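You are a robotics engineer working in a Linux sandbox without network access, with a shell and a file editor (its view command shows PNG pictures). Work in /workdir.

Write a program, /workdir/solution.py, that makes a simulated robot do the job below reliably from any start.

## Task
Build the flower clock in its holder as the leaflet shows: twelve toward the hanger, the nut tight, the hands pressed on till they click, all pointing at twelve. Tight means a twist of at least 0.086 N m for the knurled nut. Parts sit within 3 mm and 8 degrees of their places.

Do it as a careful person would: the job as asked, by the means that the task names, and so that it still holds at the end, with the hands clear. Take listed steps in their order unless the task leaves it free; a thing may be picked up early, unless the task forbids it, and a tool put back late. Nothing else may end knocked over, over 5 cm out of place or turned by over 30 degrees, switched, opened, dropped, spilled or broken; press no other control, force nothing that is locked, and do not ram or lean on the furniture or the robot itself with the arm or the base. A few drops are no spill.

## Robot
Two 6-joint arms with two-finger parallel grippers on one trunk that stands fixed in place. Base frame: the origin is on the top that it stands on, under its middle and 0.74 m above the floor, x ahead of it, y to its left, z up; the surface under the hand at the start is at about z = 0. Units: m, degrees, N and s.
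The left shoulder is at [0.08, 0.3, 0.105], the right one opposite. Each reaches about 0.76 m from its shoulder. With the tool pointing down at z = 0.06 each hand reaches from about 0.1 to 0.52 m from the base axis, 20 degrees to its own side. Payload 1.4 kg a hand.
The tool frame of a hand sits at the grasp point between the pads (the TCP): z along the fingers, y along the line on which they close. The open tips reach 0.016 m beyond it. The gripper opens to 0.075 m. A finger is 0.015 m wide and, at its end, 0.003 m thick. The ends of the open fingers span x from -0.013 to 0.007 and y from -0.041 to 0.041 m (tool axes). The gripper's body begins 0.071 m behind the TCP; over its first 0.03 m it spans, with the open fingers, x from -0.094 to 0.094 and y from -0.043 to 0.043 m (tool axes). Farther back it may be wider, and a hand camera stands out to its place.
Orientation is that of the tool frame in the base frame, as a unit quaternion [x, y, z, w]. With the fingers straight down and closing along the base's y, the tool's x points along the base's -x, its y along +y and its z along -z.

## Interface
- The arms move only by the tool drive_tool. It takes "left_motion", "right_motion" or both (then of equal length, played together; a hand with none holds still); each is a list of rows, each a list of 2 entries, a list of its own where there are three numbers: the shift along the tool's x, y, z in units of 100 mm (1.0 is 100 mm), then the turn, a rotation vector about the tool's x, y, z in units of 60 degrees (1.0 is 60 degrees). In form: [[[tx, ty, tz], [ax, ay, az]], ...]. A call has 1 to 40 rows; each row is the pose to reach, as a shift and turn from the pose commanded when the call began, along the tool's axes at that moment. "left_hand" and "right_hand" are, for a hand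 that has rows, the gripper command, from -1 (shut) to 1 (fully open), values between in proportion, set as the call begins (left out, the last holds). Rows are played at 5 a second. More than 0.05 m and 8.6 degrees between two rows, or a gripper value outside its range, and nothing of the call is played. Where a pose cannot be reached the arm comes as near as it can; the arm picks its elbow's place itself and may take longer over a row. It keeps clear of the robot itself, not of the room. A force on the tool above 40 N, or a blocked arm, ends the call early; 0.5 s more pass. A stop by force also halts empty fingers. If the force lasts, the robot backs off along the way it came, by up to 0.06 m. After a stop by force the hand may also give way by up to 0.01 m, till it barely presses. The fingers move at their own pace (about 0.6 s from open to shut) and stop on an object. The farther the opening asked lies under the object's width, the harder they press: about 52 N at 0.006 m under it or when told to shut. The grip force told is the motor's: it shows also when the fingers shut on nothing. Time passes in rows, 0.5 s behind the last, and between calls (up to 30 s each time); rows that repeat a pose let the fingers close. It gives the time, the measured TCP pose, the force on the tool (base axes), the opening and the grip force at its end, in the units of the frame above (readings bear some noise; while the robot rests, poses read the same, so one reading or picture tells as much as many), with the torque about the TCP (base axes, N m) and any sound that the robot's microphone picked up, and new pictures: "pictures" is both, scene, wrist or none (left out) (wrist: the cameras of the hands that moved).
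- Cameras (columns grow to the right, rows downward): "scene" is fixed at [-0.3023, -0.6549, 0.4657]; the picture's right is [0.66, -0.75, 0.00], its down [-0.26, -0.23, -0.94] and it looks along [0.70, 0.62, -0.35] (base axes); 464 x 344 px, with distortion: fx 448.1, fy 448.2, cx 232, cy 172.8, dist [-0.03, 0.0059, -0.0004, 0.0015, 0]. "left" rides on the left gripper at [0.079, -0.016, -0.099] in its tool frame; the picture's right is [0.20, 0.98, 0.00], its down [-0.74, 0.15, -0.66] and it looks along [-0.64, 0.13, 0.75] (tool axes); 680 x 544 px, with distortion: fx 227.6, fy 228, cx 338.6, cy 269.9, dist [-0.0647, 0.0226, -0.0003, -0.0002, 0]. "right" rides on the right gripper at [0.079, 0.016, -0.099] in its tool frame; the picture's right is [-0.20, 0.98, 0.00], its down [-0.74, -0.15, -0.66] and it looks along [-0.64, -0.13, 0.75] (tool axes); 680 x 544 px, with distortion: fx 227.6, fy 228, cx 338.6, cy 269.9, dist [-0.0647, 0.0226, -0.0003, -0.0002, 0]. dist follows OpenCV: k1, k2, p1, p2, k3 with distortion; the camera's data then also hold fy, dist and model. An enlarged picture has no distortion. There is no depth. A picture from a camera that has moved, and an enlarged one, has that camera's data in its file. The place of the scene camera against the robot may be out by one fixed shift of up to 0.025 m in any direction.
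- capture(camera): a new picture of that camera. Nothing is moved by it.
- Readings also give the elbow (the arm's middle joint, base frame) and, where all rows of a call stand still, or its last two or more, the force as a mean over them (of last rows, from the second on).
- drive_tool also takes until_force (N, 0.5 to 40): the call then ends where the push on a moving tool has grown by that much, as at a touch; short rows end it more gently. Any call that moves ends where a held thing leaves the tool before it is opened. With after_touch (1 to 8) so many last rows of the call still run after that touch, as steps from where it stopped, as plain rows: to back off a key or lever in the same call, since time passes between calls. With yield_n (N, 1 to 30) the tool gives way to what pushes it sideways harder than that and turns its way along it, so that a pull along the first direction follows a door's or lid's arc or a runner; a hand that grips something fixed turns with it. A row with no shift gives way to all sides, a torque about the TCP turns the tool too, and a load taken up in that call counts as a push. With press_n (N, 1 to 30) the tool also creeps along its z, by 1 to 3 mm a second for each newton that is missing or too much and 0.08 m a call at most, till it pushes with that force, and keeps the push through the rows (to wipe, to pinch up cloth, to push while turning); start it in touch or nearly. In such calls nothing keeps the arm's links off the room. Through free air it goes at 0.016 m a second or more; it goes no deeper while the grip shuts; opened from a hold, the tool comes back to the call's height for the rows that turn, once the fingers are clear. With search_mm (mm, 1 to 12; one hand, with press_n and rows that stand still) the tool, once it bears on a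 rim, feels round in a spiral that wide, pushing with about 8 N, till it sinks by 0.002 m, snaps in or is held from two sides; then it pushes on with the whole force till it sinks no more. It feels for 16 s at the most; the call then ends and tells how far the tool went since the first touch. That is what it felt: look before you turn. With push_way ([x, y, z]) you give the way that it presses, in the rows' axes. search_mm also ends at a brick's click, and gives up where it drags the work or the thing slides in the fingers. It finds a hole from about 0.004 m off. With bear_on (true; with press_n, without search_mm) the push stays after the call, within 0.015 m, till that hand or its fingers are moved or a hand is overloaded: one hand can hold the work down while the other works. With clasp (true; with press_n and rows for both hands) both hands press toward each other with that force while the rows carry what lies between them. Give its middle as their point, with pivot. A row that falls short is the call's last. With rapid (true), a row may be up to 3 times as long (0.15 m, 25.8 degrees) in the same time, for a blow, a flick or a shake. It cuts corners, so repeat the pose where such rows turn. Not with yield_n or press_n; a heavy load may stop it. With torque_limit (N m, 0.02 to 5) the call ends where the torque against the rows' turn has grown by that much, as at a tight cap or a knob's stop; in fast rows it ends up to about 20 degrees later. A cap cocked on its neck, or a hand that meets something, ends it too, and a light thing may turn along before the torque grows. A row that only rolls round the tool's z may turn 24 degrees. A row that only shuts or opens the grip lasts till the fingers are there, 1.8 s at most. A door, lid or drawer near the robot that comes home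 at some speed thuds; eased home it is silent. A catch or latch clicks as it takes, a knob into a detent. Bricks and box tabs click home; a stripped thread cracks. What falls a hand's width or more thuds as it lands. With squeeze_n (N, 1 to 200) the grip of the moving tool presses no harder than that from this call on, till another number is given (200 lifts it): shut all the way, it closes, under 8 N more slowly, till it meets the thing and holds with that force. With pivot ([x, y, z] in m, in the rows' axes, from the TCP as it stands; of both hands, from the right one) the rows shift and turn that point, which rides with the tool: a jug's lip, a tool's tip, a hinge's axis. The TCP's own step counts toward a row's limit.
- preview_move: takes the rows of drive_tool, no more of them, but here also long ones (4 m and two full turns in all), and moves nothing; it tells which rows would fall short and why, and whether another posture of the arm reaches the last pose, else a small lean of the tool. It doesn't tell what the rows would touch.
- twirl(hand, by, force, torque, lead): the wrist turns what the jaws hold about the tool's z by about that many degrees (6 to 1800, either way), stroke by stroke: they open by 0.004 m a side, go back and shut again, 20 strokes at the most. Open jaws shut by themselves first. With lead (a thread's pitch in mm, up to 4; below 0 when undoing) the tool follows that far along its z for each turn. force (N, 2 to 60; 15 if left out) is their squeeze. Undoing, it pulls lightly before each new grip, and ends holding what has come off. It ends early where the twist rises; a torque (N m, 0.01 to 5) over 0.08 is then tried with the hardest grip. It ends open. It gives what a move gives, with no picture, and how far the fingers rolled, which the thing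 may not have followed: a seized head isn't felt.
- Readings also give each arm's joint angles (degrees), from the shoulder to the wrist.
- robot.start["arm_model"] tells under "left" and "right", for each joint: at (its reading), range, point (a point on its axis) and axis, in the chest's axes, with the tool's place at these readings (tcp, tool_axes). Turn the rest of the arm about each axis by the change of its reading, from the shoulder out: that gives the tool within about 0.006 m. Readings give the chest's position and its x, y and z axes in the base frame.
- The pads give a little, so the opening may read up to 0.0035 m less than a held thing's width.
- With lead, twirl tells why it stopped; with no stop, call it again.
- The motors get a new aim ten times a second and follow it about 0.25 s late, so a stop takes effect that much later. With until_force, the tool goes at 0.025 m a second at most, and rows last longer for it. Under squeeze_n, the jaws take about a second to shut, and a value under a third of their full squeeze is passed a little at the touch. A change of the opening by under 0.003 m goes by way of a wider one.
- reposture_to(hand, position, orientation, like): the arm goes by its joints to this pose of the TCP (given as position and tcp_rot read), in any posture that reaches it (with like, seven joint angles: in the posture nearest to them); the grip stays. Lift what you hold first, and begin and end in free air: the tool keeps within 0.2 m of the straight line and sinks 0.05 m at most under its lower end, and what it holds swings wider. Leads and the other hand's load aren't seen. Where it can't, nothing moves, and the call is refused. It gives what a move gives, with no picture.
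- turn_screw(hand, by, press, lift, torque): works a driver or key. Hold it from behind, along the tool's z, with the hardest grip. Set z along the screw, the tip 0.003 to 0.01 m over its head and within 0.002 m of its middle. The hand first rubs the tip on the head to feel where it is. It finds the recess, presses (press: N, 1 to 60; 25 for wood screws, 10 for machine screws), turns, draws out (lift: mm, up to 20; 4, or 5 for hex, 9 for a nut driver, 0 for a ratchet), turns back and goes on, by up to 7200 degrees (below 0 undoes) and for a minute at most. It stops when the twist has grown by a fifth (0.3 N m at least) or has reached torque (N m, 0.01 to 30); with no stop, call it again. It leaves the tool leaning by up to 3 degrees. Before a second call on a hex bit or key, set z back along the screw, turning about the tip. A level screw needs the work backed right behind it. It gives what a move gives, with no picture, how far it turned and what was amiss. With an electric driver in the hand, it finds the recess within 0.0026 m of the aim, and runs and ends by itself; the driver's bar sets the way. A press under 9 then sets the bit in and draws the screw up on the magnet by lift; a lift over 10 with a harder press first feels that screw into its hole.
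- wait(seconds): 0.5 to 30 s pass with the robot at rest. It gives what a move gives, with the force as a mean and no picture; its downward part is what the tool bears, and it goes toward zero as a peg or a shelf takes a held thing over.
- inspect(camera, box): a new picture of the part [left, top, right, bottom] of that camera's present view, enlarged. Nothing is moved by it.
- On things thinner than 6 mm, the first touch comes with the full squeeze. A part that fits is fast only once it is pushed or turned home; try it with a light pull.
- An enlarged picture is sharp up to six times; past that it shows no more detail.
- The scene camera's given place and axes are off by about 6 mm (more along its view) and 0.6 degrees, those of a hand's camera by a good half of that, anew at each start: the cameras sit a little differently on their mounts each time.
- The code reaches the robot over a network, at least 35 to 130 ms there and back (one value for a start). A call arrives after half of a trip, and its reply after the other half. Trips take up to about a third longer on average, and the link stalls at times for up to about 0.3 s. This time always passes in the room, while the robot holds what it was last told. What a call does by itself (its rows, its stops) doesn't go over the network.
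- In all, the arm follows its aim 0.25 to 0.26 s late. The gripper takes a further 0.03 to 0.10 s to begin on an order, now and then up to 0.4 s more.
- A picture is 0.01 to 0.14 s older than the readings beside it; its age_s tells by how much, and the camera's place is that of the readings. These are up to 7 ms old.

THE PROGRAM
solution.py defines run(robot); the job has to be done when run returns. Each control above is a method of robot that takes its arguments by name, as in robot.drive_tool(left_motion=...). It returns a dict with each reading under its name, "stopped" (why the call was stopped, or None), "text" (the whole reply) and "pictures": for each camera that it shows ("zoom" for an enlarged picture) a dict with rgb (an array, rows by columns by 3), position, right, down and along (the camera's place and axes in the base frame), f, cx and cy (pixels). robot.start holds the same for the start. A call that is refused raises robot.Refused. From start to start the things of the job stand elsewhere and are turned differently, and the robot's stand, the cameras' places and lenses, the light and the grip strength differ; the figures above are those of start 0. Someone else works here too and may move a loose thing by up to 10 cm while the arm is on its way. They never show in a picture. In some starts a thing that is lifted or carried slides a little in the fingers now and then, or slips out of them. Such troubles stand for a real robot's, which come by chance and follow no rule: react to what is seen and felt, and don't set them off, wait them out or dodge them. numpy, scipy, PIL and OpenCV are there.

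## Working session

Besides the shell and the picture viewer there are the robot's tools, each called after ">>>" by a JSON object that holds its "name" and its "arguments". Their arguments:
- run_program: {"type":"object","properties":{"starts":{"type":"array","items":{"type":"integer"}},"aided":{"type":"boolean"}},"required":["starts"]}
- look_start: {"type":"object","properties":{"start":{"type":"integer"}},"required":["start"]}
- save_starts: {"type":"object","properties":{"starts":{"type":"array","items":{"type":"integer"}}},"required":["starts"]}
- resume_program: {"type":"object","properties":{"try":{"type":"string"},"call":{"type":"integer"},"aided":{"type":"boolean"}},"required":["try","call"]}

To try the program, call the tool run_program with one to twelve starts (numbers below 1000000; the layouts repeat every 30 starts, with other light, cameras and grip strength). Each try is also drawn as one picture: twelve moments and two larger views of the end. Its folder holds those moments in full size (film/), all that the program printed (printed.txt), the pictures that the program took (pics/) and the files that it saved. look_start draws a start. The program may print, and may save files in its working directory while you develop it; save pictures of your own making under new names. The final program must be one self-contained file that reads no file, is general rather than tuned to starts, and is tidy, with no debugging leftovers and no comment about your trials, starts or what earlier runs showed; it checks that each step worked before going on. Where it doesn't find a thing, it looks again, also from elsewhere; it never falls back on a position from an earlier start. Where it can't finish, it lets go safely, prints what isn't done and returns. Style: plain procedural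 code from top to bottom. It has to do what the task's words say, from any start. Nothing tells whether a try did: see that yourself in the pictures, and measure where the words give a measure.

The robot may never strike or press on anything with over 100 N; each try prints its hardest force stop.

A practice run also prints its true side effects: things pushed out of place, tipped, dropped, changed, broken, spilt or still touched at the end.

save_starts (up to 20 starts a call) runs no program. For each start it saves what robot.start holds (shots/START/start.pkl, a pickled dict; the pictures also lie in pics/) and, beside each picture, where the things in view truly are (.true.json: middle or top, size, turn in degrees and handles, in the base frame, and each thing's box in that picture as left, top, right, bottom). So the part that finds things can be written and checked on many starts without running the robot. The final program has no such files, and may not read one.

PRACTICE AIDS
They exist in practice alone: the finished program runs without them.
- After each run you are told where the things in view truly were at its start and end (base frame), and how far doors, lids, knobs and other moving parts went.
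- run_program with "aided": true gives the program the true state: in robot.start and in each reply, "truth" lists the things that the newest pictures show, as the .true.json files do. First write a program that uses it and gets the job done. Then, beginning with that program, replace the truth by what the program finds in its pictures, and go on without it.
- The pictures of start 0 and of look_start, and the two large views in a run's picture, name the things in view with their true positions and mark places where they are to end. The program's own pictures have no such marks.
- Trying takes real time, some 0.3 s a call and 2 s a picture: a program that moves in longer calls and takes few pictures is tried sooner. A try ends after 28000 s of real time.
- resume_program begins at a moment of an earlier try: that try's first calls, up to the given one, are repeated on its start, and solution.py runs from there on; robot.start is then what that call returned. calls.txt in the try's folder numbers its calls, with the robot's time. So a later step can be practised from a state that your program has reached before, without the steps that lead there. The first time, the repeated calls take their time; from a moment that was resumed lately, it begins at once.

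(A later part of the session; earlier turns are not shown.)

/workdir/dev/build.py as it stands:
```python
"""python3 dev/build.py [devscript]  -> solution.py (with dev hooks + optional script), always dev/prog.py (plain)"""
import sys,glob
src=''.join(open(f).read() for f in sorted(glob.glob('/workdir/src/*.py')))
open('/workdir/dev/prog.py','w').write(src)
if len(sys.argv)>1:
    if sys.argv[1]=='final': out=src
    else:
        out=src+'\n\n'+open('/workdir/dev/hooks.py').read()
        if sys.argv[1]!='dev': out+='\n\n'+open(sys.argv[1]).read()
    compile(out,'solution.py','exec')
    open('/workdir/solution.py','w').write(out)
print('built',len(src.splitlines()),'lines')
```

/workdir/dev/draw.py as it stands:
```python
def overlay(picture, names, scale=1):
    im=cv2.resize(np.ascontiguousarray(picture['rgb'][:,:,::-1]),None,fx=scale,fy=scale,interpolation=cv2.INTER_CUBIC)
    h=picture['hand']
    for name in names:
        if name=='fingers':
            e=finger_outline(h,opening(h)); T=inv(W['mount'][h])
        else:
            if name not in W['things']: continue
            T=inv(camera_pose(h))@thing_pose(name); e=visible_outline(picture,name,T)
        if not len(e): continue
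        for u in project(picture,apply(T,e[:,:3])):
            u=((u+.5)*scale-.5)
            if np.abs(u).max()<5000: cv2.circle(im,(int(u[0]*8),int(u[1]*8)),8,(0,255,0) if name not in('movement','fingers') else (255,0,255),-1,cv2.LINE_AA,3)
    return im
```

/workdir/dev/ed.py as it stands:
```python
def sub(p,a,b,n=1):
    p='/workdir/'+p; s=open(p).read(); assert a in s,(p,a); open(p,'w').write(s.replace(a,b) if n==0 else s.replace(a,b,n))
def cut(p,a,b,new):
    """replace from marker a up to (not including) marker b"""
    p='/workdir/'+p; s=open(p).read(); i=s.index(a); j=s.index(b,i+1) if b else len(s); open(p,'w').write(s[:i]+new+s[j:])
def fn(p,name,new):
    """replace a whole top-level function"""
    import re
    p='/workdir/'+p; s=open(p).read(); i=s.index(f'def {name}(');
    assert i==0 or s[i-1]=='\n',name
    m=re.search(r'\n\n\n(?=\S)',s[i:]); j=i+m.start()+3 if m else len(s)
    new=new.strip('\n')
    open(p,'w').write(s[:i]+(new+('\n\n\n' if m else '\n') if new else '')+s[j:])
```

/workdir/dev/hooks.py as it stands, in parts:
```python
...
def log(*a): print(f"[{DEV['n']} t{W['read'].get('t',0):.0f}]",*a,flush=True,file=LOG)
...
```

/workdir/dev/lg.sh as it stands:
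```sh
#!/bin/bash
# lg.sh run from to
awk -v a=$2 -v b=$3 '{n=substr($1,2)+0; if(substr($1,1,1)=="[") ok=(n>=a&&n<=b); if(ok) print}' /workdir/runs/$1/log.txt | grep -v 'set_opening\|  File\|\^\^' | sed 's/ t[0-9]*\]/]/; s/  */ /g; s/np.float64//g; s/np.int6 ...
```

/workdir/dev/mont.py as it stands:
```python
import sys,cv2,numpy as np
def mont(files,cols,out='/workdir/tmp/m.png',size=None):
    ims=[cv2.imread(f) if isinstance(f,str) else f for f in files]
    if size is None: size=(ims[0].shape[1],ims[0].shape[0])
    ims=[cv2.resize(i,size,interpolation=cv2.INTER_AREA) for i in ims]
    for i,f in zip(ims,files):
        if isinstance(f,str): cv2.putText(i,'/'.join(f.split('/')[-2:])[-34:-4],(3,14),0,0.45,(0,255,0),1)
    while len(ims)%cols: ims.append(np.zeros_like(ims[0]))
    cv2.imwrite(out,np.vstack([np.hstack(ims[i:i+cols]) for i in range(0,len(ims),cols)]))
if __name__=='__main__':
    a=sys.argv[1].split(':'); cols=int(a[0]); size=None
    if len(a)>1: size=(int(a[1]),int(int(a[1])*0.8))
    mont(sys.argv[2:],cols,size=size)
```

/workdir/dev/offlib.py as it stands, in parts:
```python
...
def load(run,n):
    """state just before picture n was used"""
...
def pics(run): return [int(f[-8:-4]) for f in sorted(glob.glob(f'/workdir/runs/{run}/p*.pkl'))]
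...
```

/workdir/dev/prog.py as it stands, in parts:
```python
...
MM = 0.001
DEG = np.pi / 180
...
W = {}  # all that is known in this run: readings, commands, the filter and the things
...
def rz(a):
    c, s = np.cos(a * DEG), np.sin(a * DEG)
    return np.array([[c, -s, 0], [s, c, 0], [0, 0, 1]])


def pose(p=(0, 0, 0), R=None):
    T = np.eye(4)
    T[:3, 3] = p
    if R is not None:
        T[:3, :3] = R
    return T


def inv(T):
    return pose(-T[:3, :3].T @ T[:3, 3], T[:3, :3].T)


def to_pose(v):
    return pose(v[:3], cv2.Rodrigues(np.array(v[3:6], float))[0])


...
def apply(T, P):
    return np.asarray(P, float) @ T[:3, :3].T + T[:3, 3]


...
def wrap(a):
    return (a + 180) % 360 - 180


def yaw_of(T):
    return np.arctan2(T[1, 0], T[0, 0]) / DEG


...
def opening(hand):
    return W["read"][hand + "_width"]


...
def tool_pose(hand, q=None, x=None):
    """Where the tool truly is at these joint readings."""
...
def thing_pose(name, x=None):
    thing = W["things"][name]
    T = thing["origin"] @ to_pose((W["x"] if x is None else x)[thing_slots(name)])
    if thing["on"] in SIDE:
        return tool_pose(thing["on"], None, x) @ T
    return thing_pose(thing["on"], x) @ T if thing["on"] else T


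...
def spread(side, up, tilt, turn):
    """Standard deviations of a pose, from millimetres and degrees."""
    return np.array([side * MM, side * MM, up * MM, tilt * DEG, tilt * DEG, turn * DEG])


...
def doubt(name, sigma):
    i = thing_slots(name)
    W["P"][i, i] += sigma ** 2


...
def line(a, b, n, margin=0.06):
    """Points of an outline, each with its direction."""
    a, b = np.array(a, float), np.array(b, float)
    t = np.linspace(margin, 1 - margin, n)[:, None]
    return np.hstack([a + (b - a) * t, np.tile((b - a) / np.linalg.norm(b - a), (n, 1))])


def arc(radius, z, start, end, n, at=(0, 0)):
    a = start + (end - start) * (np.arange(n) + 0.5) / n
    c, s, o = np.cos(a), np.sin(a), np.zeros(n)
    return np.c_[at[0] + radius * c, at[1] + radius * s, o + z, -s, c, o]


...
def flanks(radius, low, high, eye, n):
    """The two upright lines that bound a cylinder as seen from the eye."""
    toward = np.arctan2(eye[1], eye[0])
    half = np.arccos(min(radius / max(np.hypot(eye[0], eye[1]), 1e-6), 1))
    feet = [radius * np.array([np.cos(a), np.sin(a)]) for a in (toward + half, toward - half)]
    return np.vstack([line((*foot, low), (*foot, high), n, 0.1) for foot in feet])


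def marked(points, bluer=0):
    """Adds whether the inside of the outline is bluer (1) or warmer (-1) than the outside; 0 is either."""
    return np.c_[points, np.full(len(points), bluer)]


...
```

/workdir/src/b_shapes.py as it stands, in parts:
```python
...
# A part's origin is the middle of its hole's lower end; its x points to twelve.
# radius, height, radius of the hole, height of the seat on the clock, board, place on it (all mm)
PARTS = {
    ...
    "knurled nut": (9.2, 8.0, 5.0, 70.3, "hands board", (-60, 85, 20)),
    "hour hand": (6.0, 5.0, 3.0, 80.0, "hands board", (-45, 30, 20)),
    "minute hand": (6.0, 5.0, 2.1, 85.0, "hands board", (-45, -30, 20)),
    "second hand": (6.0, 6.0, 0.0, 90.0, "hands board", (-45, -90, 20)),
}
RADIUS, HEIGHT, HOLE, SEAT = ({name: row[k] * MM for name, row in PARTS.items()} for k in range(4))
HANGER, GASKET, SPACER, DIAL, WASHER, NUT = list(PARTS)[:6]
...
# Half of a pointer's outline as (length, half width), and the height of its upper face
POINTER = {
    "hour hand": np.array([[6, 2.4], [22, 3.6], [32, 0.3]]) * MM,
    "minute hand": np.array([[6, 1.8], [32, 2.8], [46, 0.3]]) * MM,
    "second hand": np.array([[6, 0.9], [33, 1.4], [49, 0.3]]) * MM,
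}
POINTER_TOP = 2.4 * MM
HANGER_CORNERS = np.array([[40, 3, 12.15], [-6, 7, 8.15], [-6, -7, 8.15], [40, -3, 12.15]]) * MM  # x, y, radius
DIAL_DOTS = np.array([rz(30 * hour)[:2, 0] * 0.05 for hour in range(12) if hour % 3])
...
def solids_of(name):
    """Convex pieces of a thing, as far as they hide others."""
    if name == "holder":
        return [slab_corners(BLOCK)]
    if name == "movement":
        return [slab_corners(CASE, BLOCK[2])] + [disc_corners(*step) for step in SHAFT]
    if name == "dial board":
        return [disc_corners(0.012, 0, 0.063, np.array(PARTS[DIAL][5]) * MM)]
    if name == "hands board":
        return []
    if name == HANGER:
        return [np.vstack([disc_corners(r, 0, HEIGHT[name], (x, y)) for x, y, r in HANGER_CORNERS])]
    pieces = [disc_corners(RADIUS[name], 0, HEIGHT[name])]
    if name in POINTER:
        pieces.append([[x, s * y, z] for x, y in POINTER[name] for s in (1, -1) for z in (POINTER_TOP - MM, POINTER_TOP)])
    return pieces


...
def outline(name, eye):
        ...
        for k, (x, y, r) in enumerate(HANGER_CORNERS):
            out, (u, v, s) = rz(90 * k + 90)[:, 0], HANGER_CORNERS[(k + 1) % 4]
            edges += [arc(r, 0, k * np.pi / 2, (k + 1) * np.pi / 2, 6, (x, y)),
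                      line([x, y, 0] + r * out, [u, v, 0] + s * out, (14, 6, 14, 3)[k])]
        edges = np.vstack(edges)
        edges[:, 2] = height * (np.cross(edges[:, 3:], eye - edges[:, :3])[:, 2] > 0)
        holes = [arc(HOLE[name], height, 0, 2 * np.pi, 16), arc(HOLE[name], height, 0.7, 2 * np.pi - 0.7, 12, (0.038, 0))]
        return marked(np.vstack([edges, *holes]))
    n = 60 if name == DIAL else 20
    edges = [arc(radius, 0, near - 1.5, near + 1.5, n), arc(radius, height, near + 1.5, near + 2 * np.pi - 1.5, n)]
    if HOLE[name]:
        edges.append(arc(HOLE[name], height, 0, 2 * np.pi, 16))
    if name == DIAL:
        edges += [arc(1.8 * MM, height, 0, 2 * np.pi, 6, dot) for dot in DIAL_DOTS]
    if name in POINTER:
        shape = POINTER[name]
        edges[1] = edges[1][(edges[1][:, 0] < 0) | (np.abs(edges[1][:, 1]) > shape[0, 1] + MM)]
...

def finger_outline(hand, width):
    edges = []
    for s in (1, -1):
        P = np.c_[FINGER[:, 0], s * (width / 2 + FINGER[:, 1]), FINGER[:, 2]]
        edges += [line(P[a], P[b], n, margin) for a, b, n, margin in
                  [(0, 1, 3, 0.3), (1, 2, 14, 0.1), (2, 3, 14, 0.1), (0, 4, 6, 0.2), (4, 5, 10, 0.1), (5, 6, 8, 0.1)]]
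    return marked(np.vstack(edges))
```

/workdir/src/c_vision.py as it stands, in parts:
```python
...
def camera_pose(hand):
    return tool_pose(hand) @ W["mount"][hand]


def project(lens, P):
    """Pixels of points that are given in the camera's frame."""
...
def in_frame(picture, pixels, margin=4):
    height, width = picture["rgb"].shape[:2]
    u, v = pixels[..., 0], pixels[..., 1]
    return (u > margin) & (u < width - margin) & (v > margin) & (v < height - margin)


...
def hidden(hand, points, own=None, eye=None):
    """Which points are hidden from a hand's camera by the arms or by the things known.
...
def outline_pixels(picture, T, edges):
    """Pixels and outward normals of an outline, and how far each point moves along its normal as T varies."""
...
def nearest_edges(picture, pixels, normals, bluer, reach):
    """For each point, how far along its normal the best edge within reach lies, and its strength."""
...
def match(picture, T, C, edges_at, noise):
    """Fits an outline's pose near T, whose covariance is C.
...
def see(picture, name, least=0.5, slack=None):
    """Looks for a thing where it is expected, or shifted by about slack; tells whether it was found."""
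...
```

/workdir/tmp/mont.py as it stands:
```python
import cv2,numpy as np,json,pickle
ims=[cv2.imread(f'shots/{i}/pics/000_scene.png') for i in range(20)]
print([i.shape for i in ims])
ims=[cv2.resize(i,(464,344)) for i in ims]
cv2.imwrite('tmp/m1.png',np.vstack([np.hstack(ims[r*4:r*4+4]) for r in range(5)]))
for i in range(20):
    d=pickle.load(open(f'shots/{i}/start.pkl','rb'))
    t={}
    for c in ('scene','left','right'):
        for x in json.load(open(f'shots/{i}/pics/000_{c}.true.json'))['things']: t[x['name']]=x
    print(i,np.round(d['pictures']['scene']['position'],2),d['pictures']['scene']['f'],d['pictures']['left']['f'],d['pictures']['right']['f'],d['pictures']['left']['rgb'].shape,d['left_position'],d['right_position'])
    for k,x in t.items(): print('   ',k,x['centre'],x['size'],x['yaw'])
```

View /workdir/tmp/m.png

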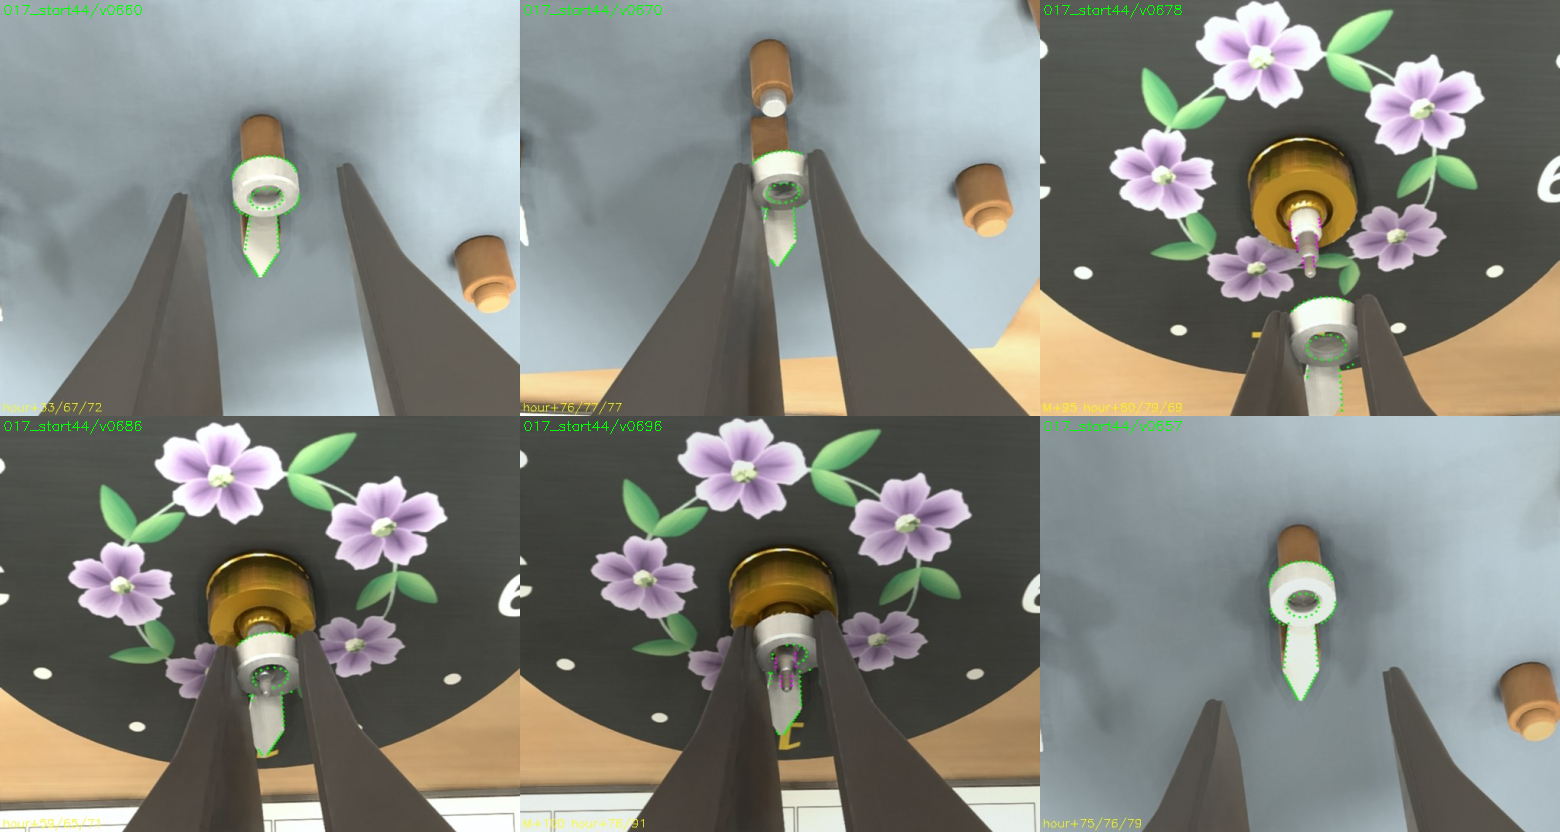

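```bash
cd /workdir && f(){ dev/lg.sh $1 $2 $3 150 | grep -v "^\[[0-9]*\] study\|travel\|x1.0\|^ \|move [LR] -> miss[^a-z]*rot[^a-z]*$" | sed 's/lag\[[^]]*\]//; s/miss\[[^]]*\] rot\[[^]]*\]//; s/ w[0-9.]*$//'; }; echo 33; f 017_start33 630 740 | head -48; echo 38; f 017_start38 660 730 | head -30
```

```text
33
[630] pic 630 r x4.9 hour+81/80/82
[633] pic 633 r x4.4 hour+79/75/76
[635] pic 635 r x4.3 hour+66/72/71
[635] trim R -> True miss[ 0.72 -0.22 0.03] 
[638] pic 638 r x4.3 hour+42/49/70
[639] move R ->  hour xyz[ -43.79 -326.36 38.44] yaw20.5 tilt7.0 inhand[ 1.81 0.11 19.49]
[640] pic 640 r x4.4 hour+54/62/65
[645] pic 645 r x5.1 M+90 hour+69/66/82
[648] pic 648 r x5.1 M+95 hour+68/81/74
[650] trim R -> True miss[-0.38 0.45 -1.98] hour xyz[ -0.65 0.11 103.71] yaw-0.0 tilt1.8 inhand[-2.02 -1.68 24.91]
[653] sink R -> True dz-1.4  hour xyz[-1.17 0.32 87.57] yaw0.1 tilt0.7 inhand[-2.02 -1.68 24.91]
[655] pic 655 r x4.9 hour+88
[656] trim R -> True miss[ 0.11 -0.08 0.87] hour xyz[ 0.13 -0.04 88.11] yaw-0.2 tilt1.2 inhand[-2.68 -1.86 25.72]
[661] sink R -> False dz4.2  hour xyz[ 1.12 0.35 86.22] yaw-0.3 tilt1.0 inhand[-2.68 -1.86 25.72]
[662] wiggle R -> hour xyz[ 1.62 1.05 86.21] yaw-0.3 tilt1.0 inhand[-2.68 -1.86 25.72]
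[663] sink R -> False dz4.1  hour xyz[ 1.62 1.05 86.11] yaw-0.3 tilt1.0 inhand[-2.68 -1.86 25.72]
[664] wiggle R -> hour xyz[ 0.96 1.56 86.61] yaw-0.2 tilt0.7 inhand[-2.68 -1.86 25.72]
[668] sink R -> False dz4.1  hour xyz[ 0.3 2.25 86.1 ] yaw-0.1 tilt0.5 inhand[-2.68 -1.86 25.72]
[669] pic 669 r x4.9 hour+82/87
[670] move R ->  hour xyz[ -0.11 1.46 107.85] yaw-0.4 tilt1.5 inhand[-2.8 -1.91 25.75]
[672] pic 672 r x5.3 M+100 hour+78/78/79
[675] pic 675 r x5.2 M+79 hour+86
[677] trim R -> True miss[-0.54 0.05 -1.14] hour xyz[-0.62 -0.03 97.85] yaw0.4 tilt1.9 inhand[-2.93 -1.93 25.93]
[681] sink R -> True dz-0.3  hour xyz[-1.66 -0.75 88.69] yaw0.4 tilt0.9 inhand[-2.93 -1.93 25.93]
[683] pic 683 r x5.1 hour+84/84/93
[688] trim R -> True miss[-0.06 -0.27 -4.92] hour xyz[-0.02 -0.21 84.15] yaw-0.4 tilt2.7 inhand[-3.47 -2.04 26.66]
[694] sink R -> True dz0.4  hour xyz[ 0.22 -0.87 82.38] yaw-0.5 tilt2.6 inhand[-3.47 -2.04 26.66]
[695] pic 695 r x4.9 M+70 hour+86
[699] sink R -> False dz3.3  hour xyz[ 0.87 -0.19 81.8 ] yaw-0.7 tilt2.7 inhand[-3.58 -2.03 26.88]
[707] sink R -> False dz1.1  hour xyz[ 1.05 1.45 79.58] yaw-0.6 tilt2.5 inhand[-3.58 -2.03 26.88]
[714] sink R -> True dz0.3  hour xyz[ 1.24 2.03 78.78] yaw-0.5 tilt2.3 inhand[-3.58 -2.03 26.88]
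[714] sink R -> True dz0.3  hour xyz[ 1.24 2.03 78.78] yaw-0.5 tilt2.3 inhand[-3.58 -2.03 26.88]
[719] pic 719 r x5.0 M-29 hour+32/57/68
[719] let_go R hour hand -> False xyz[ 0.15 1.49 82.49] yaw-3.8 tilt6.8 
[719] STEP hour hand False xyz[ 0.15 1.49 82.49] yaw-3.8 tilt6.8
[719] TRUTH hour hand: c[362. 89. 92.] z[0.089, 0.095] yaw-92.0 tilt1 
[719] choose_top_grip hour hand -> ((0.46127319788730603), 'left', 0, 10) 
[727] pic 727 l x5.1 hour+75/86
[730] pic 730 l x4.6 hour+74/77/77
[732] pic 732 l x4.5 hour+75/77/77
[740] trim L -> False miss[-0.83 0.25 -0.08] 
38
[660] pic 660 r x4.3 hour+72/77/72
[661] move R ->  hour xyz[ -41.32 -197.09 38.11] yaw6.6 tilt0.6 inhand[ 1.02 -0.16 18.68]
[662] pic 662 r x4.3 hour+77/82/82
[667] pic 667 r x5.1 M+61 hour+72/74/67
[673] trim R -> False miss[-0.35 -1.02 0.06] hour xyz[ -0.36 -0.94 108.56] yaw0.1 tilt3.7 inhand[ 0.97 -0.17 18.75]
[678] sink R -> True dz-1.6  hour xyz[ 0.06 -0.81 87.43] yaw0.2 tilt1.6 inhand[ 0.97 -0.17 18.75]
[680] pic 680 r x4.7 hour+81/76/78
[683] trim R -> True miss[-0.08 -0.23 0.22] hour xyz[-0. -0.11 87.79] yaw0.2 tilt1.5 inhand[ 0.93 -0.17 18.82]
[687] sink R -> True dz0.1  hour xyz[ 0.06 -0. 82.08] yaw0.2 tilt1.6 inhand[ 0.93 -0.17 18.82]
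[688] pic 688 r x4.6 M+100 hour+57/96
[692] sink R -> True dz0.3  hour xyz[ 1.02 -0.58 78.85] yaw1.0 tilt3.3 inhand[ 1.26 -0.51 19.12]
[692] sink R -> True dz0.3  hour xyz[ 1.02 -0.58 78.85] yaw1.0 tilt3.3 inhand[ 1.26 -0.51 19.12]
[692] sink R -> True dz0.3  hour xyz[ 1.02 -0.58 78.85] yaw1.0 tilt3.3 inhand[ 1.26 -0.51 19.12]
[692] sink R -> True dz0.3  hour xyz[ 1.02 -0.58 78.85] yaw1.0 tilt3.3 inhand[ 1.26 -0.51 19.12]
[697] pic 697 r x4.7 M-33 hour+72/89
[697] let_go R hour hand -> True xyz[ 0.22 0.77 81.23] yaw0.4 tilt0.4 
[697] STEP hour hand False xyz[ 0.22 0.77 81.23] yaw0.4 tilt0.4
[697] TRUTH hour hand: c[318. 40. 83.] z[0.08, 0.087] yaw-91.0 tilt2 
[697] choose_top_grip hour hand -> ((0.5770819391686484), 'left', 0, 10) 
[708] pic 708 l x5.1 hour+44/98
[711] pic 711 l x4.4 hour+75/95
[713] pic 713 l x4.4 hour+88
[715] trim L -> True miss[-0.31 0.53 -0.22] 
[718] pic 718 l x4.3 hour+91
[719] move L ->  hour xyz[ -1.7 3.37 102.24] yaw2.6 tilt1.1 inhand[-0.26 0.25 17.93]
[720] pic 720 l x4.3 hour+85
[725] pic 725 l x5.1 M-44 hour+69/69/71
[726] trim L -> True miss[ 0.06 -0.63 -0.53] hour xyz[ -0.03 -0.52 106. ] yaw0.0 tilt3.3 inhand[ 0.02 0.27 17.48]
```

```bash
cd /workdir && rm -f tmp/m.png; python3 - <<'E'
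import sys,cv2; sys.path.insert(0,'/workdir/dev')
from mont import mont
ims=[]
for n in (635,638,640,648,655,669,695,719):
    im=cv2.imread(f'runs/017_start33/v{n:04d}.jpg')[130:470,190:530].copy(); cv2.putText(im,str(n),(3,14),0,.5,(0,0,255),1); ims.append(im)
mont(ims,4,size=(390,390))
E
```

```text
(no output)
```

View /workdir/tmp/m.png

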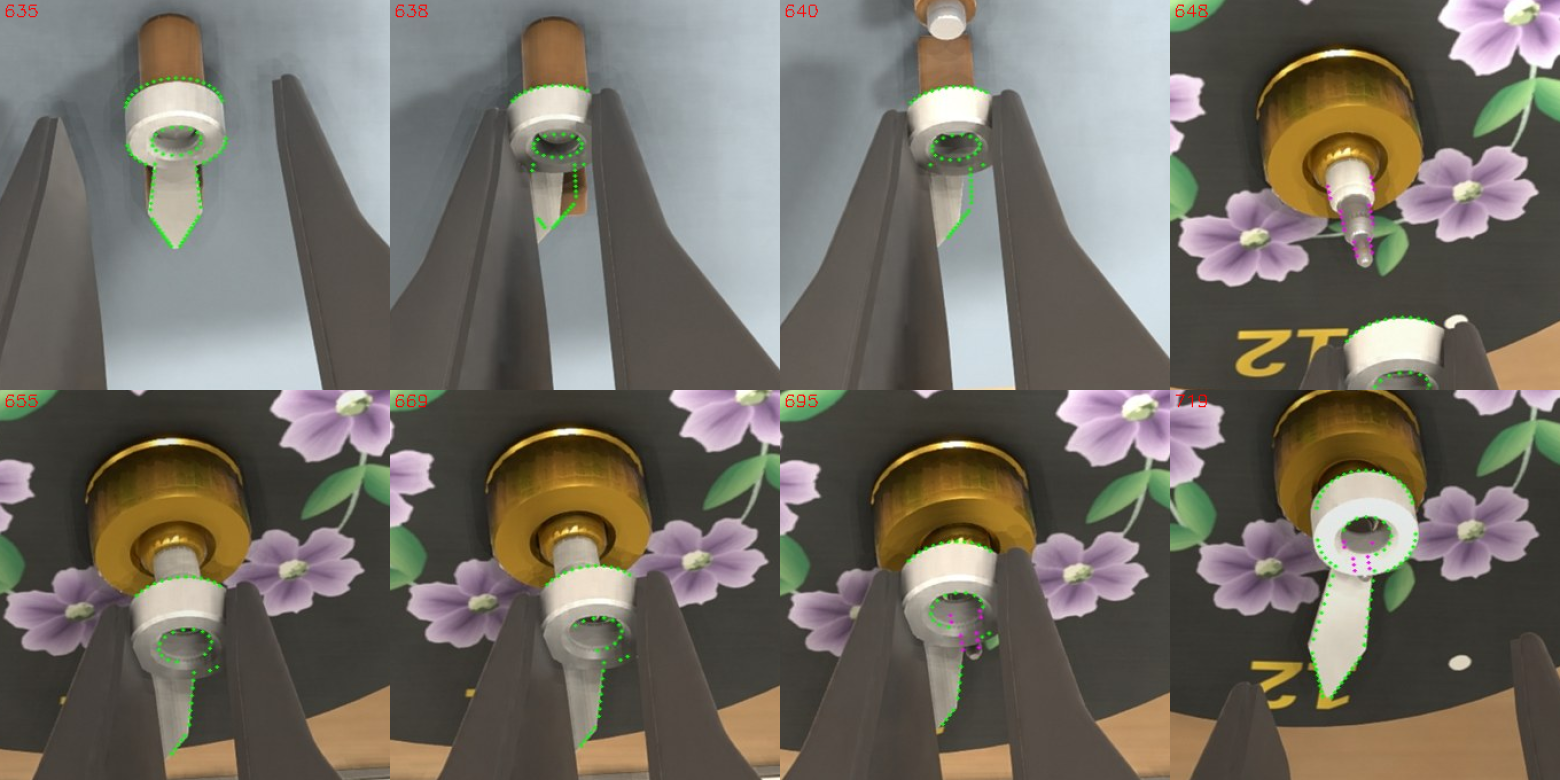

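```bash
cd /workdir && grep -h "pic.*\(minu\|seco\)+" runs/017_start43/log.txt runs/017_start38/log.txt | grep -v x1.0 | awk '{printf "%s%s:%s ",$4,$5,$NF}'; cat > dev/off2.py <<'E'
exec(open('/workdir/dev/offlib.py').read())
ims=[]
for run,n,name in (('017_start44',657,'hour hand'),('017_start38',708,'hour hand'),('017_start33',635,'hour hand')):
    p=load(run,n); u=project(p,apply(inv(camera_pose(p['hand']))@thing_pose(name),[0.004,0,0.003])).astype(int)
    ims.append(cv2.resize(p['rgb'][u[1]-80:u[1]+120,u[0]-80:u[0]+80,::-1],None,fx=3.2,fy=3.2,interpolation=cv2.INTER_CUBIC))
mont(ims,3)
E
rm -f tmp/m.png; python3 dev/off2.py
```

```text
846r:minu+85/87 849r:minu+67/66/78 851r:minu+77/79/78 860r:minu+65/69/69 862r:minu+64/78/74 867r:minu+68/77/67 877r:minu+74/74/69 887r:minu+72/77/84 897r:minu+83/95 905r:seco+81/81/83 908r:seco+83/83/84 910r:seco+80/79/81 914r:seco+86 916r:seco+84/84/92 921r:seco+93 924r:seco+91 934r:seco+92 938r:seco+80/84/80 957r:seco+50/51/62 968l:seco+35/79/76 971l:seco+57/58/65 973l:seco+63/71/83 982l:seco+80/87 984l:seco+69/77/77 989l:seco+72/72/91 992l:seco+96 1002l:seco+100 1012l:seco+96 1015l:seco+100 1018l:seco+100 1023l:seco+96 1038l:seco+100 1041l:seco+100 1044l:seco+100 1052l:seco+100 1063l:seco+100 1066l:seco+88 1069l:seco+62/100 1072l:seco+95 1082l:seco+100 1093l:seco+95 757r:minu+72/83/83 760r:minu+71/74/73 762r:minu+64/69/77 766r:minu+70/68/70 768r:minu+73/75/79 773r:minu+64/72/70 778r:minu+73/73/75 788r:minu+81/78/81 791r:minu+61/69/75 794r:minu+80/80/80 800r:minu+73/73/75 816r:minu+80/80/75 819r:minu+70/76/70 822r:minu+73/72/70 834r:minu+75/73/82 849r:minu+81/86 852r:minu+65/65/81 855r:minu+88 861r:minu+86 874r:minu+86 888r:minu+31/54/59 896l:minu+56/62/68 899l:minu+72/67/78 901l:minu+77/81/65 904l:minu+63/74/79 906l:minu+50/70/48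 911l:minu+76/72/77 918l:minu+68/69/67 923l:minu+68/68/72 934l:minu+66/69/61 939l:minu+35/68/66 942l:minu+50/57/48 944l:minu+64/74/66 950l:minu+66/68/60 952l:minu+73/66/53 957l:minu+78/78/75 964l:minu+70/76/67 972l:minu+66/66/71 988l:minu+21/48/57 
```

View /workdir/tmp/m.png

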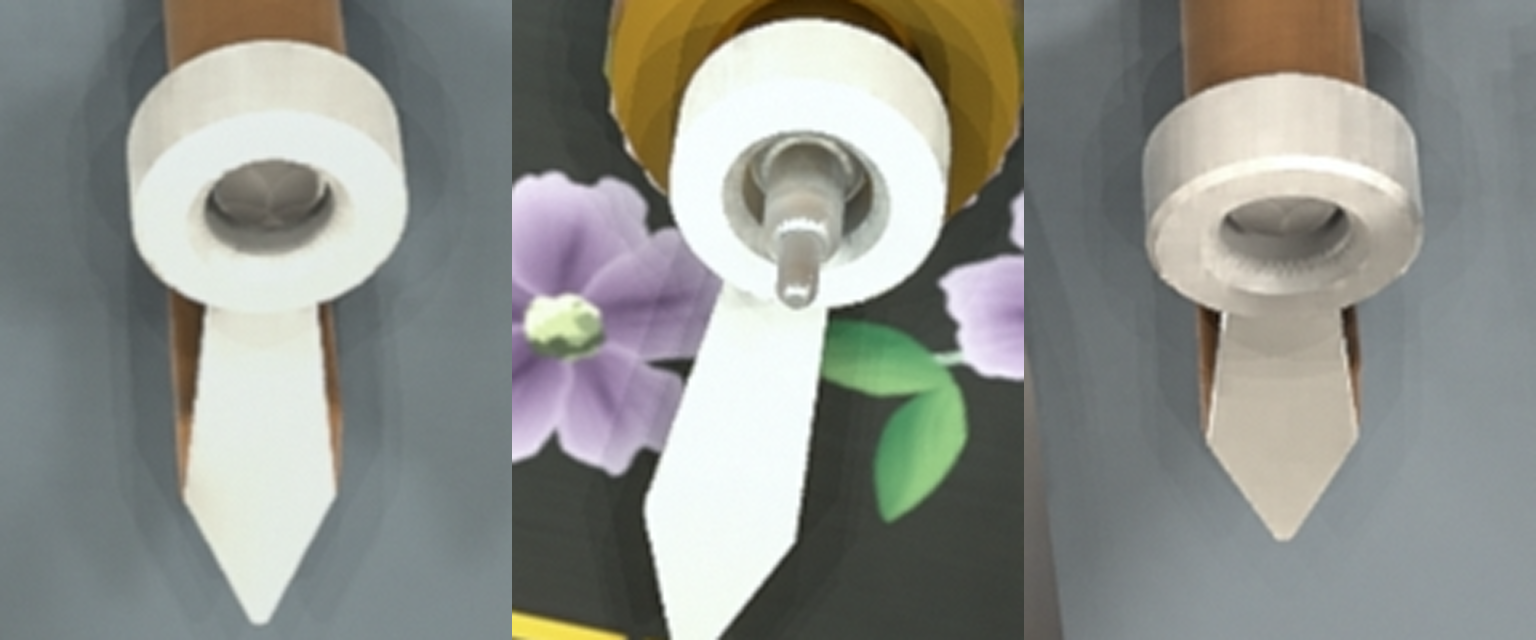

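```bash
cd /workdir && cat > dev/fithand.py <<'E'
exec(open('/workdir/dev/offlib.py').read())
import re,os
def model(v,eye):
    zl,rl,zt,rt,zp,w0,x1,w1,x2,R=v*MM
    near=np.arctan2(eye[1],eye[0])
    far=arc(rt,zt,near+1.6,near+2*np.pi-1.6,20); keep=np.abs(wrap((near+1.6+(2*np.pi-3.2)*(np.arange(20)+.5)/20)/DEG))>38
    e=[arc(rl,zl,near-1.45,near+1.45,20),far[keep],flanks(R,0.8*MM,4.2*MM,eye,4)]
    sh=np.array([[6*MM,w0],[x1,w1],[x2,0.3*MM]])
    for a,b in zip(sh,sh[1:]): e+=[line((a[0],s*a[1],zp),(b[0],s*b[1],zp),9,0.1) for s in (1,-1)]
    return marked(np.vstack(e))
for name,v in (('hour hand',[0,6,5,6,2,2.4,22,3.6,32,6]),('minute hand',[0,6,5,6,2,1.8,32,2.8,46,6]),('second hand',[0,6,6,6,2,.9,33,1.4,49,6])):
    v=np.array(v,float); data=[]
    for f in sorted(glob.glob('/workdir/runs/01[5-9]*/log.txt')):
        run=f.split('/')[-2]
        for m in re.finditer(r'pic (\d+) \w x([3-6].\d) .*'+name[:4]+r'\+',open(f).read()):
            n=int(m[1])
            if not os.path.exists(f'/workdir/runs/{run}/p{n:04d}.pkl'): continue
            p=load(run,n); h=p['hand']
            if W['things'][name]['on']!='hands board' or opening(h)<0.02: continue
            Tb=thing_pose('hands board'); Tp=inv(Tb)@thing_pose(name)
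            Tw=Tb@pose((*Tp[:2,3],0.02),rz(yaw_of(Tp))); T=inv(camera_pose(h))@Tw
            e=model(v,inv(T)[:3,3]); vis=~hidden(h,apply(Tw,e[:,:3]),name)&in_frame(p,project(p,apply(T,e[:,:3])),6)
            data.append([p,T,np.zeros(6),vis,run,n])
    C=np.diag(spread(1.0,0.8,0.7,3)**2); Pi=np.linalg.inv(C)
    for it in range(6):
        A=np.diag(1/np.array([1,.3,1,.5,1,1,3,1,3,.15])**2)*0.05; b=np.zeros(10); sh=[]
        for d in data:
            p,T,ch,vis=d[:4]; eye=inv(T)[:3,3]; e=model(v,eye)[vis]
            ch,info,share=match(p,T,C,lambda at:e,0.8); d[2]=ch; sh.append(share)
            T2=T@to_pose(ch); px,nm,J=outline_pixels(p,T2,e)
            off,st=nearest_edges(p,px,nm,e[:,6],np.full(len(e),4.0 if it<3 else 2.5))
            w=np.clip((st-3)/10,0,1)/(1+(off/(2 if it<3 else 1))**2)/1.5**2
            Jv=np.stack([((project(p,apply(T2,model(v+0.01*k,eye)[vis][:,:3]))-px)*nm).sum(1)/0.01 for k in np.eye(10)],1)
            App=J.T@(J*w[:,None])+Pi; Apv=J.T@(Jv*w[:,None]); bp=J.T@(w*off)-Pi@ch
            A+=Jv.T@(Jv*w[:,None])-Apv.T@np.linalg.solve(App,Apv); b+=Jv.T@(w*off)-Apv.T@np.linalg.solve(App,bp)
        v=v+np.linalg.solve(A,b)
        if it in(0,5): print(name,len(data),v,f'share {np.mean(sh):.2f}')
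    print('  sd',np.sqrt(np.diag(np.linalg.inv(A)))); print('  pose change',np.mean([d[2]*U for d in data],0),np.std([d[2]*U for d in data],0))
E
python3 dev/fithand.py
```

```text
Traceback (most recent call last):
  File "/workdir/dev/fithand.py", line 19, in <module>
    if W['things'][name]['on']!='hands board' or opening(h)<0.02: continue
       ~~~~~~~~~~~^^^^^^
KeyError: 'hour hand'
```

```bash
cd /workdir && sed -i "s/if W\['things'\]\[name\]\['on'\]!='hands board'/if W['things'].get(name,{}).get('on')!='hands board'/" dev/fithand.py && python3 dev/fithand.py
```

```text
hour hand 17 [ 0.53  6.05  4.88  5.99  0.66  2.3  23.6   3.86 34.12  6.06] share 0.87
hour hand 17 [ 0.52  6.05  4.8   6.04  0.43  2.25 23.86  3.87 34.41  6.07] share 0.97
  sd [0.31 0.03 0.31 0.04 0.43 0.05 0.39 0.03 0.43 0.02]
  pose change [-0.03  0.11  0.   -0.   -0.04 -0.13] [0.49 0.28 0.33 0.02 0.19 0.39]
minute hand 8 [ 0.36  6.06  4.74  6.    0.63  1.84 33.39  3.09 48.49  6.07] share 0.85
minute hand 8 [ 0.35  6.06  4.67  6.03  0.37  1.82 33.66  3.11 48.88  6.09] share 0.97
  sd [0.47 0.05 0.46 0.07 0.59 0.06 0.6  0.05 0.69 0.04]
  pose change [-0.01 -0.04  0.01 -0.01 -0.03 -0.3 ] [0.26 0.28 0.12 0.01 0.12 0.22]
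second hand 6 [ 0.22  6.07  6.37  5.84  0.68  0.8  35.6   1.31 51.19  6.03] share 0.85
second hand 6 [ 0.22  6.08  6.77  5.56  0.51  0.76 35.69  1.32 51.48  6.06] share 0.87
  sd [0.56 0.07 0.61 0.15 0.74 0.07 1.27 0.05 1.3  0.05]
  pose change [-0.01 -0.07 -0.01  0.    0.01  0.09] [0.32 0.15 0.14 0.02 0.02 0.11]
```

```bash
cd /workdir && python3 - <<'E'
import sys; sys.path.insert(0,'/workdir/dev')
from ed import *
cut('src/b_shapes.py','''POINTER = {''','''HANGER_CORNERS''','''POINTER = {
    "hour hand": np.array([[6, 2.25], [23.8, 3.87], [34.4, 0.3]]) * MM,
    "minute hand": np.array([[6, 1.82], [33.7, 3.1], [48.9, 0.3]]) * MM,
    "second hand": np.array([[6, 0.77], [35.7, 1.32], [51.4, 0.3]]) * MM,
}
POINTER_TOP = 0.8 * MM
''')
sub('src/b_shapes.py','"hour hand": (6.0, 5.0, 3.0,','"hour hand": (6.05, 5.0, 0.0,')
sub('src/b_shapes.py','"minute hand": (6.0, 5.0, 2.1,','"minute hand": (6.05, 5.0, 0.0,')
sub('src/b_shapes.py','"second hand": (6.0, 6.0, 0.0,','"second hand": (6.05, 6.5, 0.0,')
sub('src/b_shapes.py','# radius, height, radius of the hole, height','# radius, height, radius of the hole if its edge shows well, height')
sub('src/b_shapes.py','for z in (POINTER_TOP - MM, POINTER_TOP)]','for z in (0, POINTER_TOP)]')
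cut('src/b_shapes.py','''    n = 60 if name == DIAL''','''def finger_outline''','''    n, bevel = 60 if name == DIAL else 20, 0.35 * MM * (name in POINTER)
    edges = [arc(radius, bevel, near - 1.5, near + 1.5, n), arc(radius, height - bevel, near + 1.5, near + 2 * np.pi - 1.5, n)]
    if height > 4 * MM:
        edges.append(flanks(radius, 0.5 * MM, height - 0.5 * MM, eye, 4))
    if HOLE[name]:
        edges.append(arc(HOLE[name], height, 0, 2 * np.pi, 16))
    if name == DIAL:
        edges += [arc(1.8 * MM, height, 0, 2 * np.pi, 6, dot) for dot in DIAL_DOTS]
    if name in POINTER:
        shape = POINTER[name]
        edges[1] = edges[1][(edges[1][:, 0] < 0) | (np.abs(edges[1][:, 1]) > shape[0, 1] + MM)]
        for a, b in zip(shape, shape[1:]):
            edges += [line((a[0], s * a[1], POINTER_TOP / 2), (b[0], s * b[1], POINTER_TOP / 2), 9, 0.1) for s in (1, -1)]
    return marked(np.vstack(edges))


''')
E
python3 dev/build.py; cat > dev/off2.py <<'E'
exec(open('/workdir/dev/offlib.py').read())
import re,os
for f in sorted(glob.glob('/workdir/runs/01[5-9]*/log.txt')):
    run=f.split('/')[-2]; txt=open(f).read()
    for m in re.finditer(r"\[(\d+) t\d+\] choose_top_grip (\w+ hand).*'(\w+)', (-?\d+), (-?\d+)\)",txt):
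        n0=int(m[1]); name=m[2]; out=[]
        for n in pics(run):
            if n0<n<n0+45:
                p=load(run,n)
                if name in W['things'] and p['zoom']>2 and p['hand']==m[3] and opening(m[3])<0.015 and len(out)<3:
                    if not out: doubt(name,spread(0.5,0.15,1,10)); ok=see(p,name,0.3); 
                    else: doubt(name,spread(0.1,0.1,1,5)); see(p,name,0.3)
                    T=inv(thing_pose(name))@tool_pose(m[3]); out.append(f"{wrap(yaw_of(T)+180):.1f} w{opening(m[3])*1000:.1f}")
        print(run,name,m[3],'yaw',m[4],'lean',m[5],out)
E
python3 dev/off2.py
```

```text
built 1943 lines
015_start0 hour hand right yaw 0 lean 10 ['-0.6 w10.8', '-0.7 w10.8', '-0.4 w10.8']
015_start0 minute hand right yaw 0 lean 10 ['0.2 w11.0', '0.5 w11.0', '0.5 w11.0']
015_start0 second hand right yaw 0 lean 10 ['0.6 w11.2', '0.5 w11.2', '0.4 w11.2']
017_start33 hour hand right yaw 12 lean 20 ['16.3 w10.7', '15.2 w10.7', '18.0 w10.7']
017_start33 hour hand left yaw 0 lean 10 ['0.7 w10.9', '0.3 w10.9', '0.2 w10.9']
017_start36 hour hand right yaw 12 lean 10 ['11.7 w10.8', '11.6 w10.8', '11.6 w10.8']
017_start38 hour hand right yaw 0 lean 15 ['-2.5 w11.0', '-1.8 w11.0', '-1.7 w11.0']
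017_start38 hour hand left yaw 0 lean 10 ['-3.3 w11.2', '-3.4 w11.2', '-3.3 w11.2']
017_start38 minute hand right yaw 0 lean 15 ['-0.2 w11.4', '0.1 w11.4', '0.4 w11.4']
017_start38 minute hand left yaw 0 lean 10 ['-5.5 w11.2', '1.5 w11.1', '-0.7 w11.1']
017_start38 minute hand left yaw 0 lean 10 ['-10.3 w10.9', '-1.9 w10.9', '-1.8 w10.9']
017_start43 hour hand right yaw 0 lean 10 ['0.4 w11.1', '0.7 w11.1', '1.4 w10.6']
017_start43 hour hand right yaw 0 lean 10 ['1.1 w11.1', '1.0 w11.1', '0.7 w11.0']
017_start43 minute hand right yaw 0 lean 10 ['0.1 w11.2', '0.3 w11.2', '0.7 w11.2']
017_start43 second hand right yaw 0 lean 10 ['0.2 w11.2', '0.1 w11.2', '6.1 w11.2']
017_start43 second hand left yaw 0 lean 20 ['-2.3 w11.6', '1.4 w11.5', '1.1 w11.5']
017_start44 hour hand right yaw 12 lean 20 ['11.7 w11.0', '12.0 w11.0', '12.4 w11.0']
```

```bash
cd /workdir && f(){ dev/lg.sh $1 $2 $3 140 | grep -v "^\[[0-9]*\] study\|travel\|pic \|^ \|move [LR] -> miss[^a-z]*rot[^a-z]*$" | sed 's/lag\[[^]]*\]//; s/miss\[[^]]*\] rot\[[^]]*\]//; s/ w[0-9.]*$//; s/miss\[[^]]*\]//'; }; echo 36; f 017_start36 640 740 | tail -24; echo 38; f 017_start38 750 890 | head -44
```

```text
36
[640] choose_top_grip hour hand -> ((1.0784956688147687), 'right', 12, 10) 
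[660] trim R -> True  
[664] move R ->  hour xyz[ -59.47 -286.46 37.84] yaw11.1 tilt1.2 inhand[-0.48 -0.35 17.82]
[678] trim R -> True  hour xyz[ -0.76 -0.07 108.52] yaw0.4 tilt4.1 inhand[-2.31 -0.74 20.26]
[684] sink R -> True dz-0.0  hour xyz[-0.93 -0.6 88.95] yaw0.3 tilt1.5 inhand[-2.31 -0.74 20.26]
[688] trim R -> True  hour xyz[ 0.19 -0.16 86.92] yaw-1.2 tilt2.7 inhand[-3.7 -0.76 22.84]
[692] sink R -> False dz3.9  hour xyz[-0. 0.1 85.9] yaw-1.2 tilt2.6 inhand[-3.7 -0.76 22.84]
[693] wiggle R -> hour xyz[ 0.13 0.39 85.94] yaw-1.2 tilt2.6 inhand[-3.7 -0.76 22.84]
[694] sink R -> False dz4.0  hour xyz[ 0.63 -0.14 85.96] yaw-1.4 tilt2.6 inhand[-3.7 -0.76 22.84]
[695] wiggle R -> hour xyz[ 0.09 0.86 85.9 ] yaw-1.2 tilt2.5 inhand[-3.7 -0.76 22.84]
[696] sink R -> False dz3.9  hour xyz[-0.01 0.96 85.9 ] yaw-1.2 tilt2.5 inhand[-3.7 -0.76 22.84]
[698] move R ->  hour xyz[ 2.7 3.62 108.8 ] yaw-1.2 tilt2.8 inhand[-4.12 -0.92 23.4 ]
[712] trim R -> False  hour xyz[ -1.11 -1.9 100.99] yaw-0.1 tilt2.1 inhand[-5.18 -1.17 24.88]
[715] sink R -> True dz-1.8  hour xyz[-1.62 -2.23 87.22] yaw0.0 tilt0.2 inhand[-5.18 -1.17 24.88]
[722] trim R -> False  hour xyz[ 0.77 0.86 88.15] yaw0.3 tilt4.2 inhand[-5.07 -1.3 24.36]
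[727] sink R -> False dz2.5  hour xyz[ 0.14 0.69 84.49] yaw0.4 tilt3.9 inhand[-5.07 -1.3 24.36]
[728] wiggle R -> hour xyz[-1.24 1.68 84.05] yaw0.4 tilt3.4 inhand[-5.07 -1.3 24.36]
[731] sink R -> False dz2.0  hour xyz[-1.18 1.77 84.02] yaw0.4 tilt3.3 inhand[-5.07 -1.3 24.36]
[732] wiggle R -> hour xyz[-2.01 2.37 84.22] yaw0.4 tilt3.0 inhand[-5.07 -1.3 24.36]
[734] sink R -> False dz2.2  hour xyz[-1.95 2.4 84.2 ] yaw0.4 tilt2.9 inhand[-5.07 -1.3 24.36]
Traceback (most recent call last):
<run_path>.Unfinished: the R arm can't reach where it has to go
38
[763] trim R -> True  
[767] move R ->  minu xyz[ -37.09 -257.65 37.55] yaw3.9 tilt0.4 inhand[ 0.54 -0.28 18.61]
[773] trim R -> True  minu xyz[ -0.31 -0.25 110.92] yaw1.7 tilt1.8 inhand[ 0.25 -0.58 19.13]
[776] sink R -> True dz-1.2  minu xyz[-0.18 -1.22 92.85] yaw1.4 tilt1.0 inhand[ 0.25 -0.58 19.13]
[783] trim R -> False  minu xyz[ 0.99 1.06 93.19] yaw0.7 tilt0.1 inhand[ 0.09 -0.56 19.34]
[787] sink R -> True dz-0.4  minu xyz[ 2.19 0.4 86.57] yaw0.5 tilt0.9 inhand[ 0.09 -0.56 19.34]
[789] move R ->  minu xyz[ 1.73 -0.23 108.16] yaw0.4 tilt1.3 inhand[ 0.06 -0.56 19.37]
[794] trim R -> True  minu xyz[ -0.34 0.01 101.69] yaw-0.2 tilt1.0 inhand[-0.15 -0.69 19.77]
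[798] sink R -> True dz-2.1  minu xyz[-0.06 -0.84 91.87] yaw-0.3 tilt0.3 inhand[-0.15 -0.69 19.77]
[805] trim R -> False  minu xyz[-0.96 -0.27 91.72] yaw-0.4 tilt0.4 inhand[-0.35 -0.73 20.03]
[810] sink R -> False dz2.8  minu xyz[-0.89 -0.07 89.82] yaw-0.4 tilt0.4 inhand[-0.35 -0.73 20.03]
[811] wiggle R -> minu xyz[ 0.42 0.92 89.71] yaw-0.5 tilt0.4 inhand[-0.35 -0.73 20.03]
[813] sink R -> False dz2.7  minu xyz[ 0.55 1.15 89.66] yaw-0.5 tilt0.4 inhand[-0.35 -0.73 20.03]
[814] wiggle R -> minu xyz[ 0.93 1.62 89.4 ] yaw-0.5 tilt0.4 inhand[-0.35 -0.73 20.03]
[815] sink R -> False dz2.4  minu xyz[ 0.93 1.62 89.4 ] yaw-0.5 tilt0.4 inhand[-0.35 -0.73 20.03]
[817] move R ->  minu xyz[ 0.81 0.7 107.46] yaw-0.5 tilt1.1 inhand[-0.49 -0.74 20.18]
[828] trim R -> False  minu xyz[ 0.64 1.15 103.42] yaw0.6 tilt2.4 inhand[-0.66 -0.78 20.43]
[832] sink R -> True dz-0.3  minu xyz[ 0.39 0.61 93.65] yaw0.5 tilt1.5 inhand[-0.66 -0.78 20.43]
[839] trim R -> False  minu xyz[ 0.49 0.58 94.14] yaw0.7 tilt1.4 inhand[-0.73 -0.8 20.53]
[845] sink R -> False dz2.4  minu xyz[ 0.51 -0.23 89.37] yaw0.5 tilt1.4 inhand[-0.73 -0.8 20.53]
[846] wiggle R -> minu xyz[ 0.81 -0.16 89.35] yaw0.6 tilt1.5 inhand[-0.73 -0.8 20.53]
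[847] sink R -> False dz2.2  minu xyz[ 0.91 -0.27 89.25] yaw0.6 tilt1.5 inhand[-0.73 -0.8 20.53]
[848] wiggle R -> minu xyz[ 2.75 0.6 83.76] yaw0.6 tilt2.2 inhand[-0.73 -0.8 20.53]
[848] sink R -> True dz-3.2  minu xyz[ 2.75 0.6 83.76] yaw0.6 tilt2.2 inhand[-0.73 -0.8 20.53]
[850] move R ->  minu xyz[ 3.24 -0.52 106.63] yaw0.4 tilt2.6 inhand[-0.72 -0.8 20.55]
[857] trim R -> True  minu xyz[ -0.43 0.6 102.82] yaw-0.5 tilt3.0 inhand[-2. -1.09 22.31]
[859] sink R -> True dz-1.8  minu xyz[-0.69 0.38 92.16] yaw-0.5 tilt1.7 inhand[-2. -1.09 22.31]
[861] trim R -> True  minu xyz[ 0.16 0.13 92.5 ] yaw-0.9 tilt2.1 inhand[-2.12 -1.08 22.46]
[873] sink R (12 calls) -> False dz0.7  minu xyz[ 1.39 0.9 87.66] yaw-1.0 tilt1.8 inhand[-2.12 -1.08 22
[874] sink R -> False dz4.1  minu xyz[ 1.45 0.84 87.62] yaw-1.1 tilt1.6 inhand[-2.18 -1.11 22.48]
[875] sink R -> False dz4.2  minu xyz[ 1.88 1.03 87.65] yaw-1.1 tilt1.7 inhand[-2.18 -1.11 22.48]
[879] sink R -> False dz3.8  minu xyz[ 2.66 1.52 87.32] yaw-1.1 tilt1.6 inhand[-2.18 -1.11 22.48]
[883] sink R -> False dz3.3  minu xyz[ 2.9 1.71 86.78] yaw-1.1 tilt1.6 inhand[-2.18 -1.11 22.48]
[888] let_go R minute hand -> False xyz[-1.37 0.99 82.03] yaw1.9 tilt5.1 
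[888] STEP minute hand False xyz[-1.37 0.99 82.03] yaw1.9 tilt5.1
[888] TRUTH minute hand: c[323. 54. 70.] z[0.065, 0.075] yaw74.0 tilt174 
[888] choose_top_grip minute hand -> ((0.5119121220951703), 'left', 0, 10) 
```

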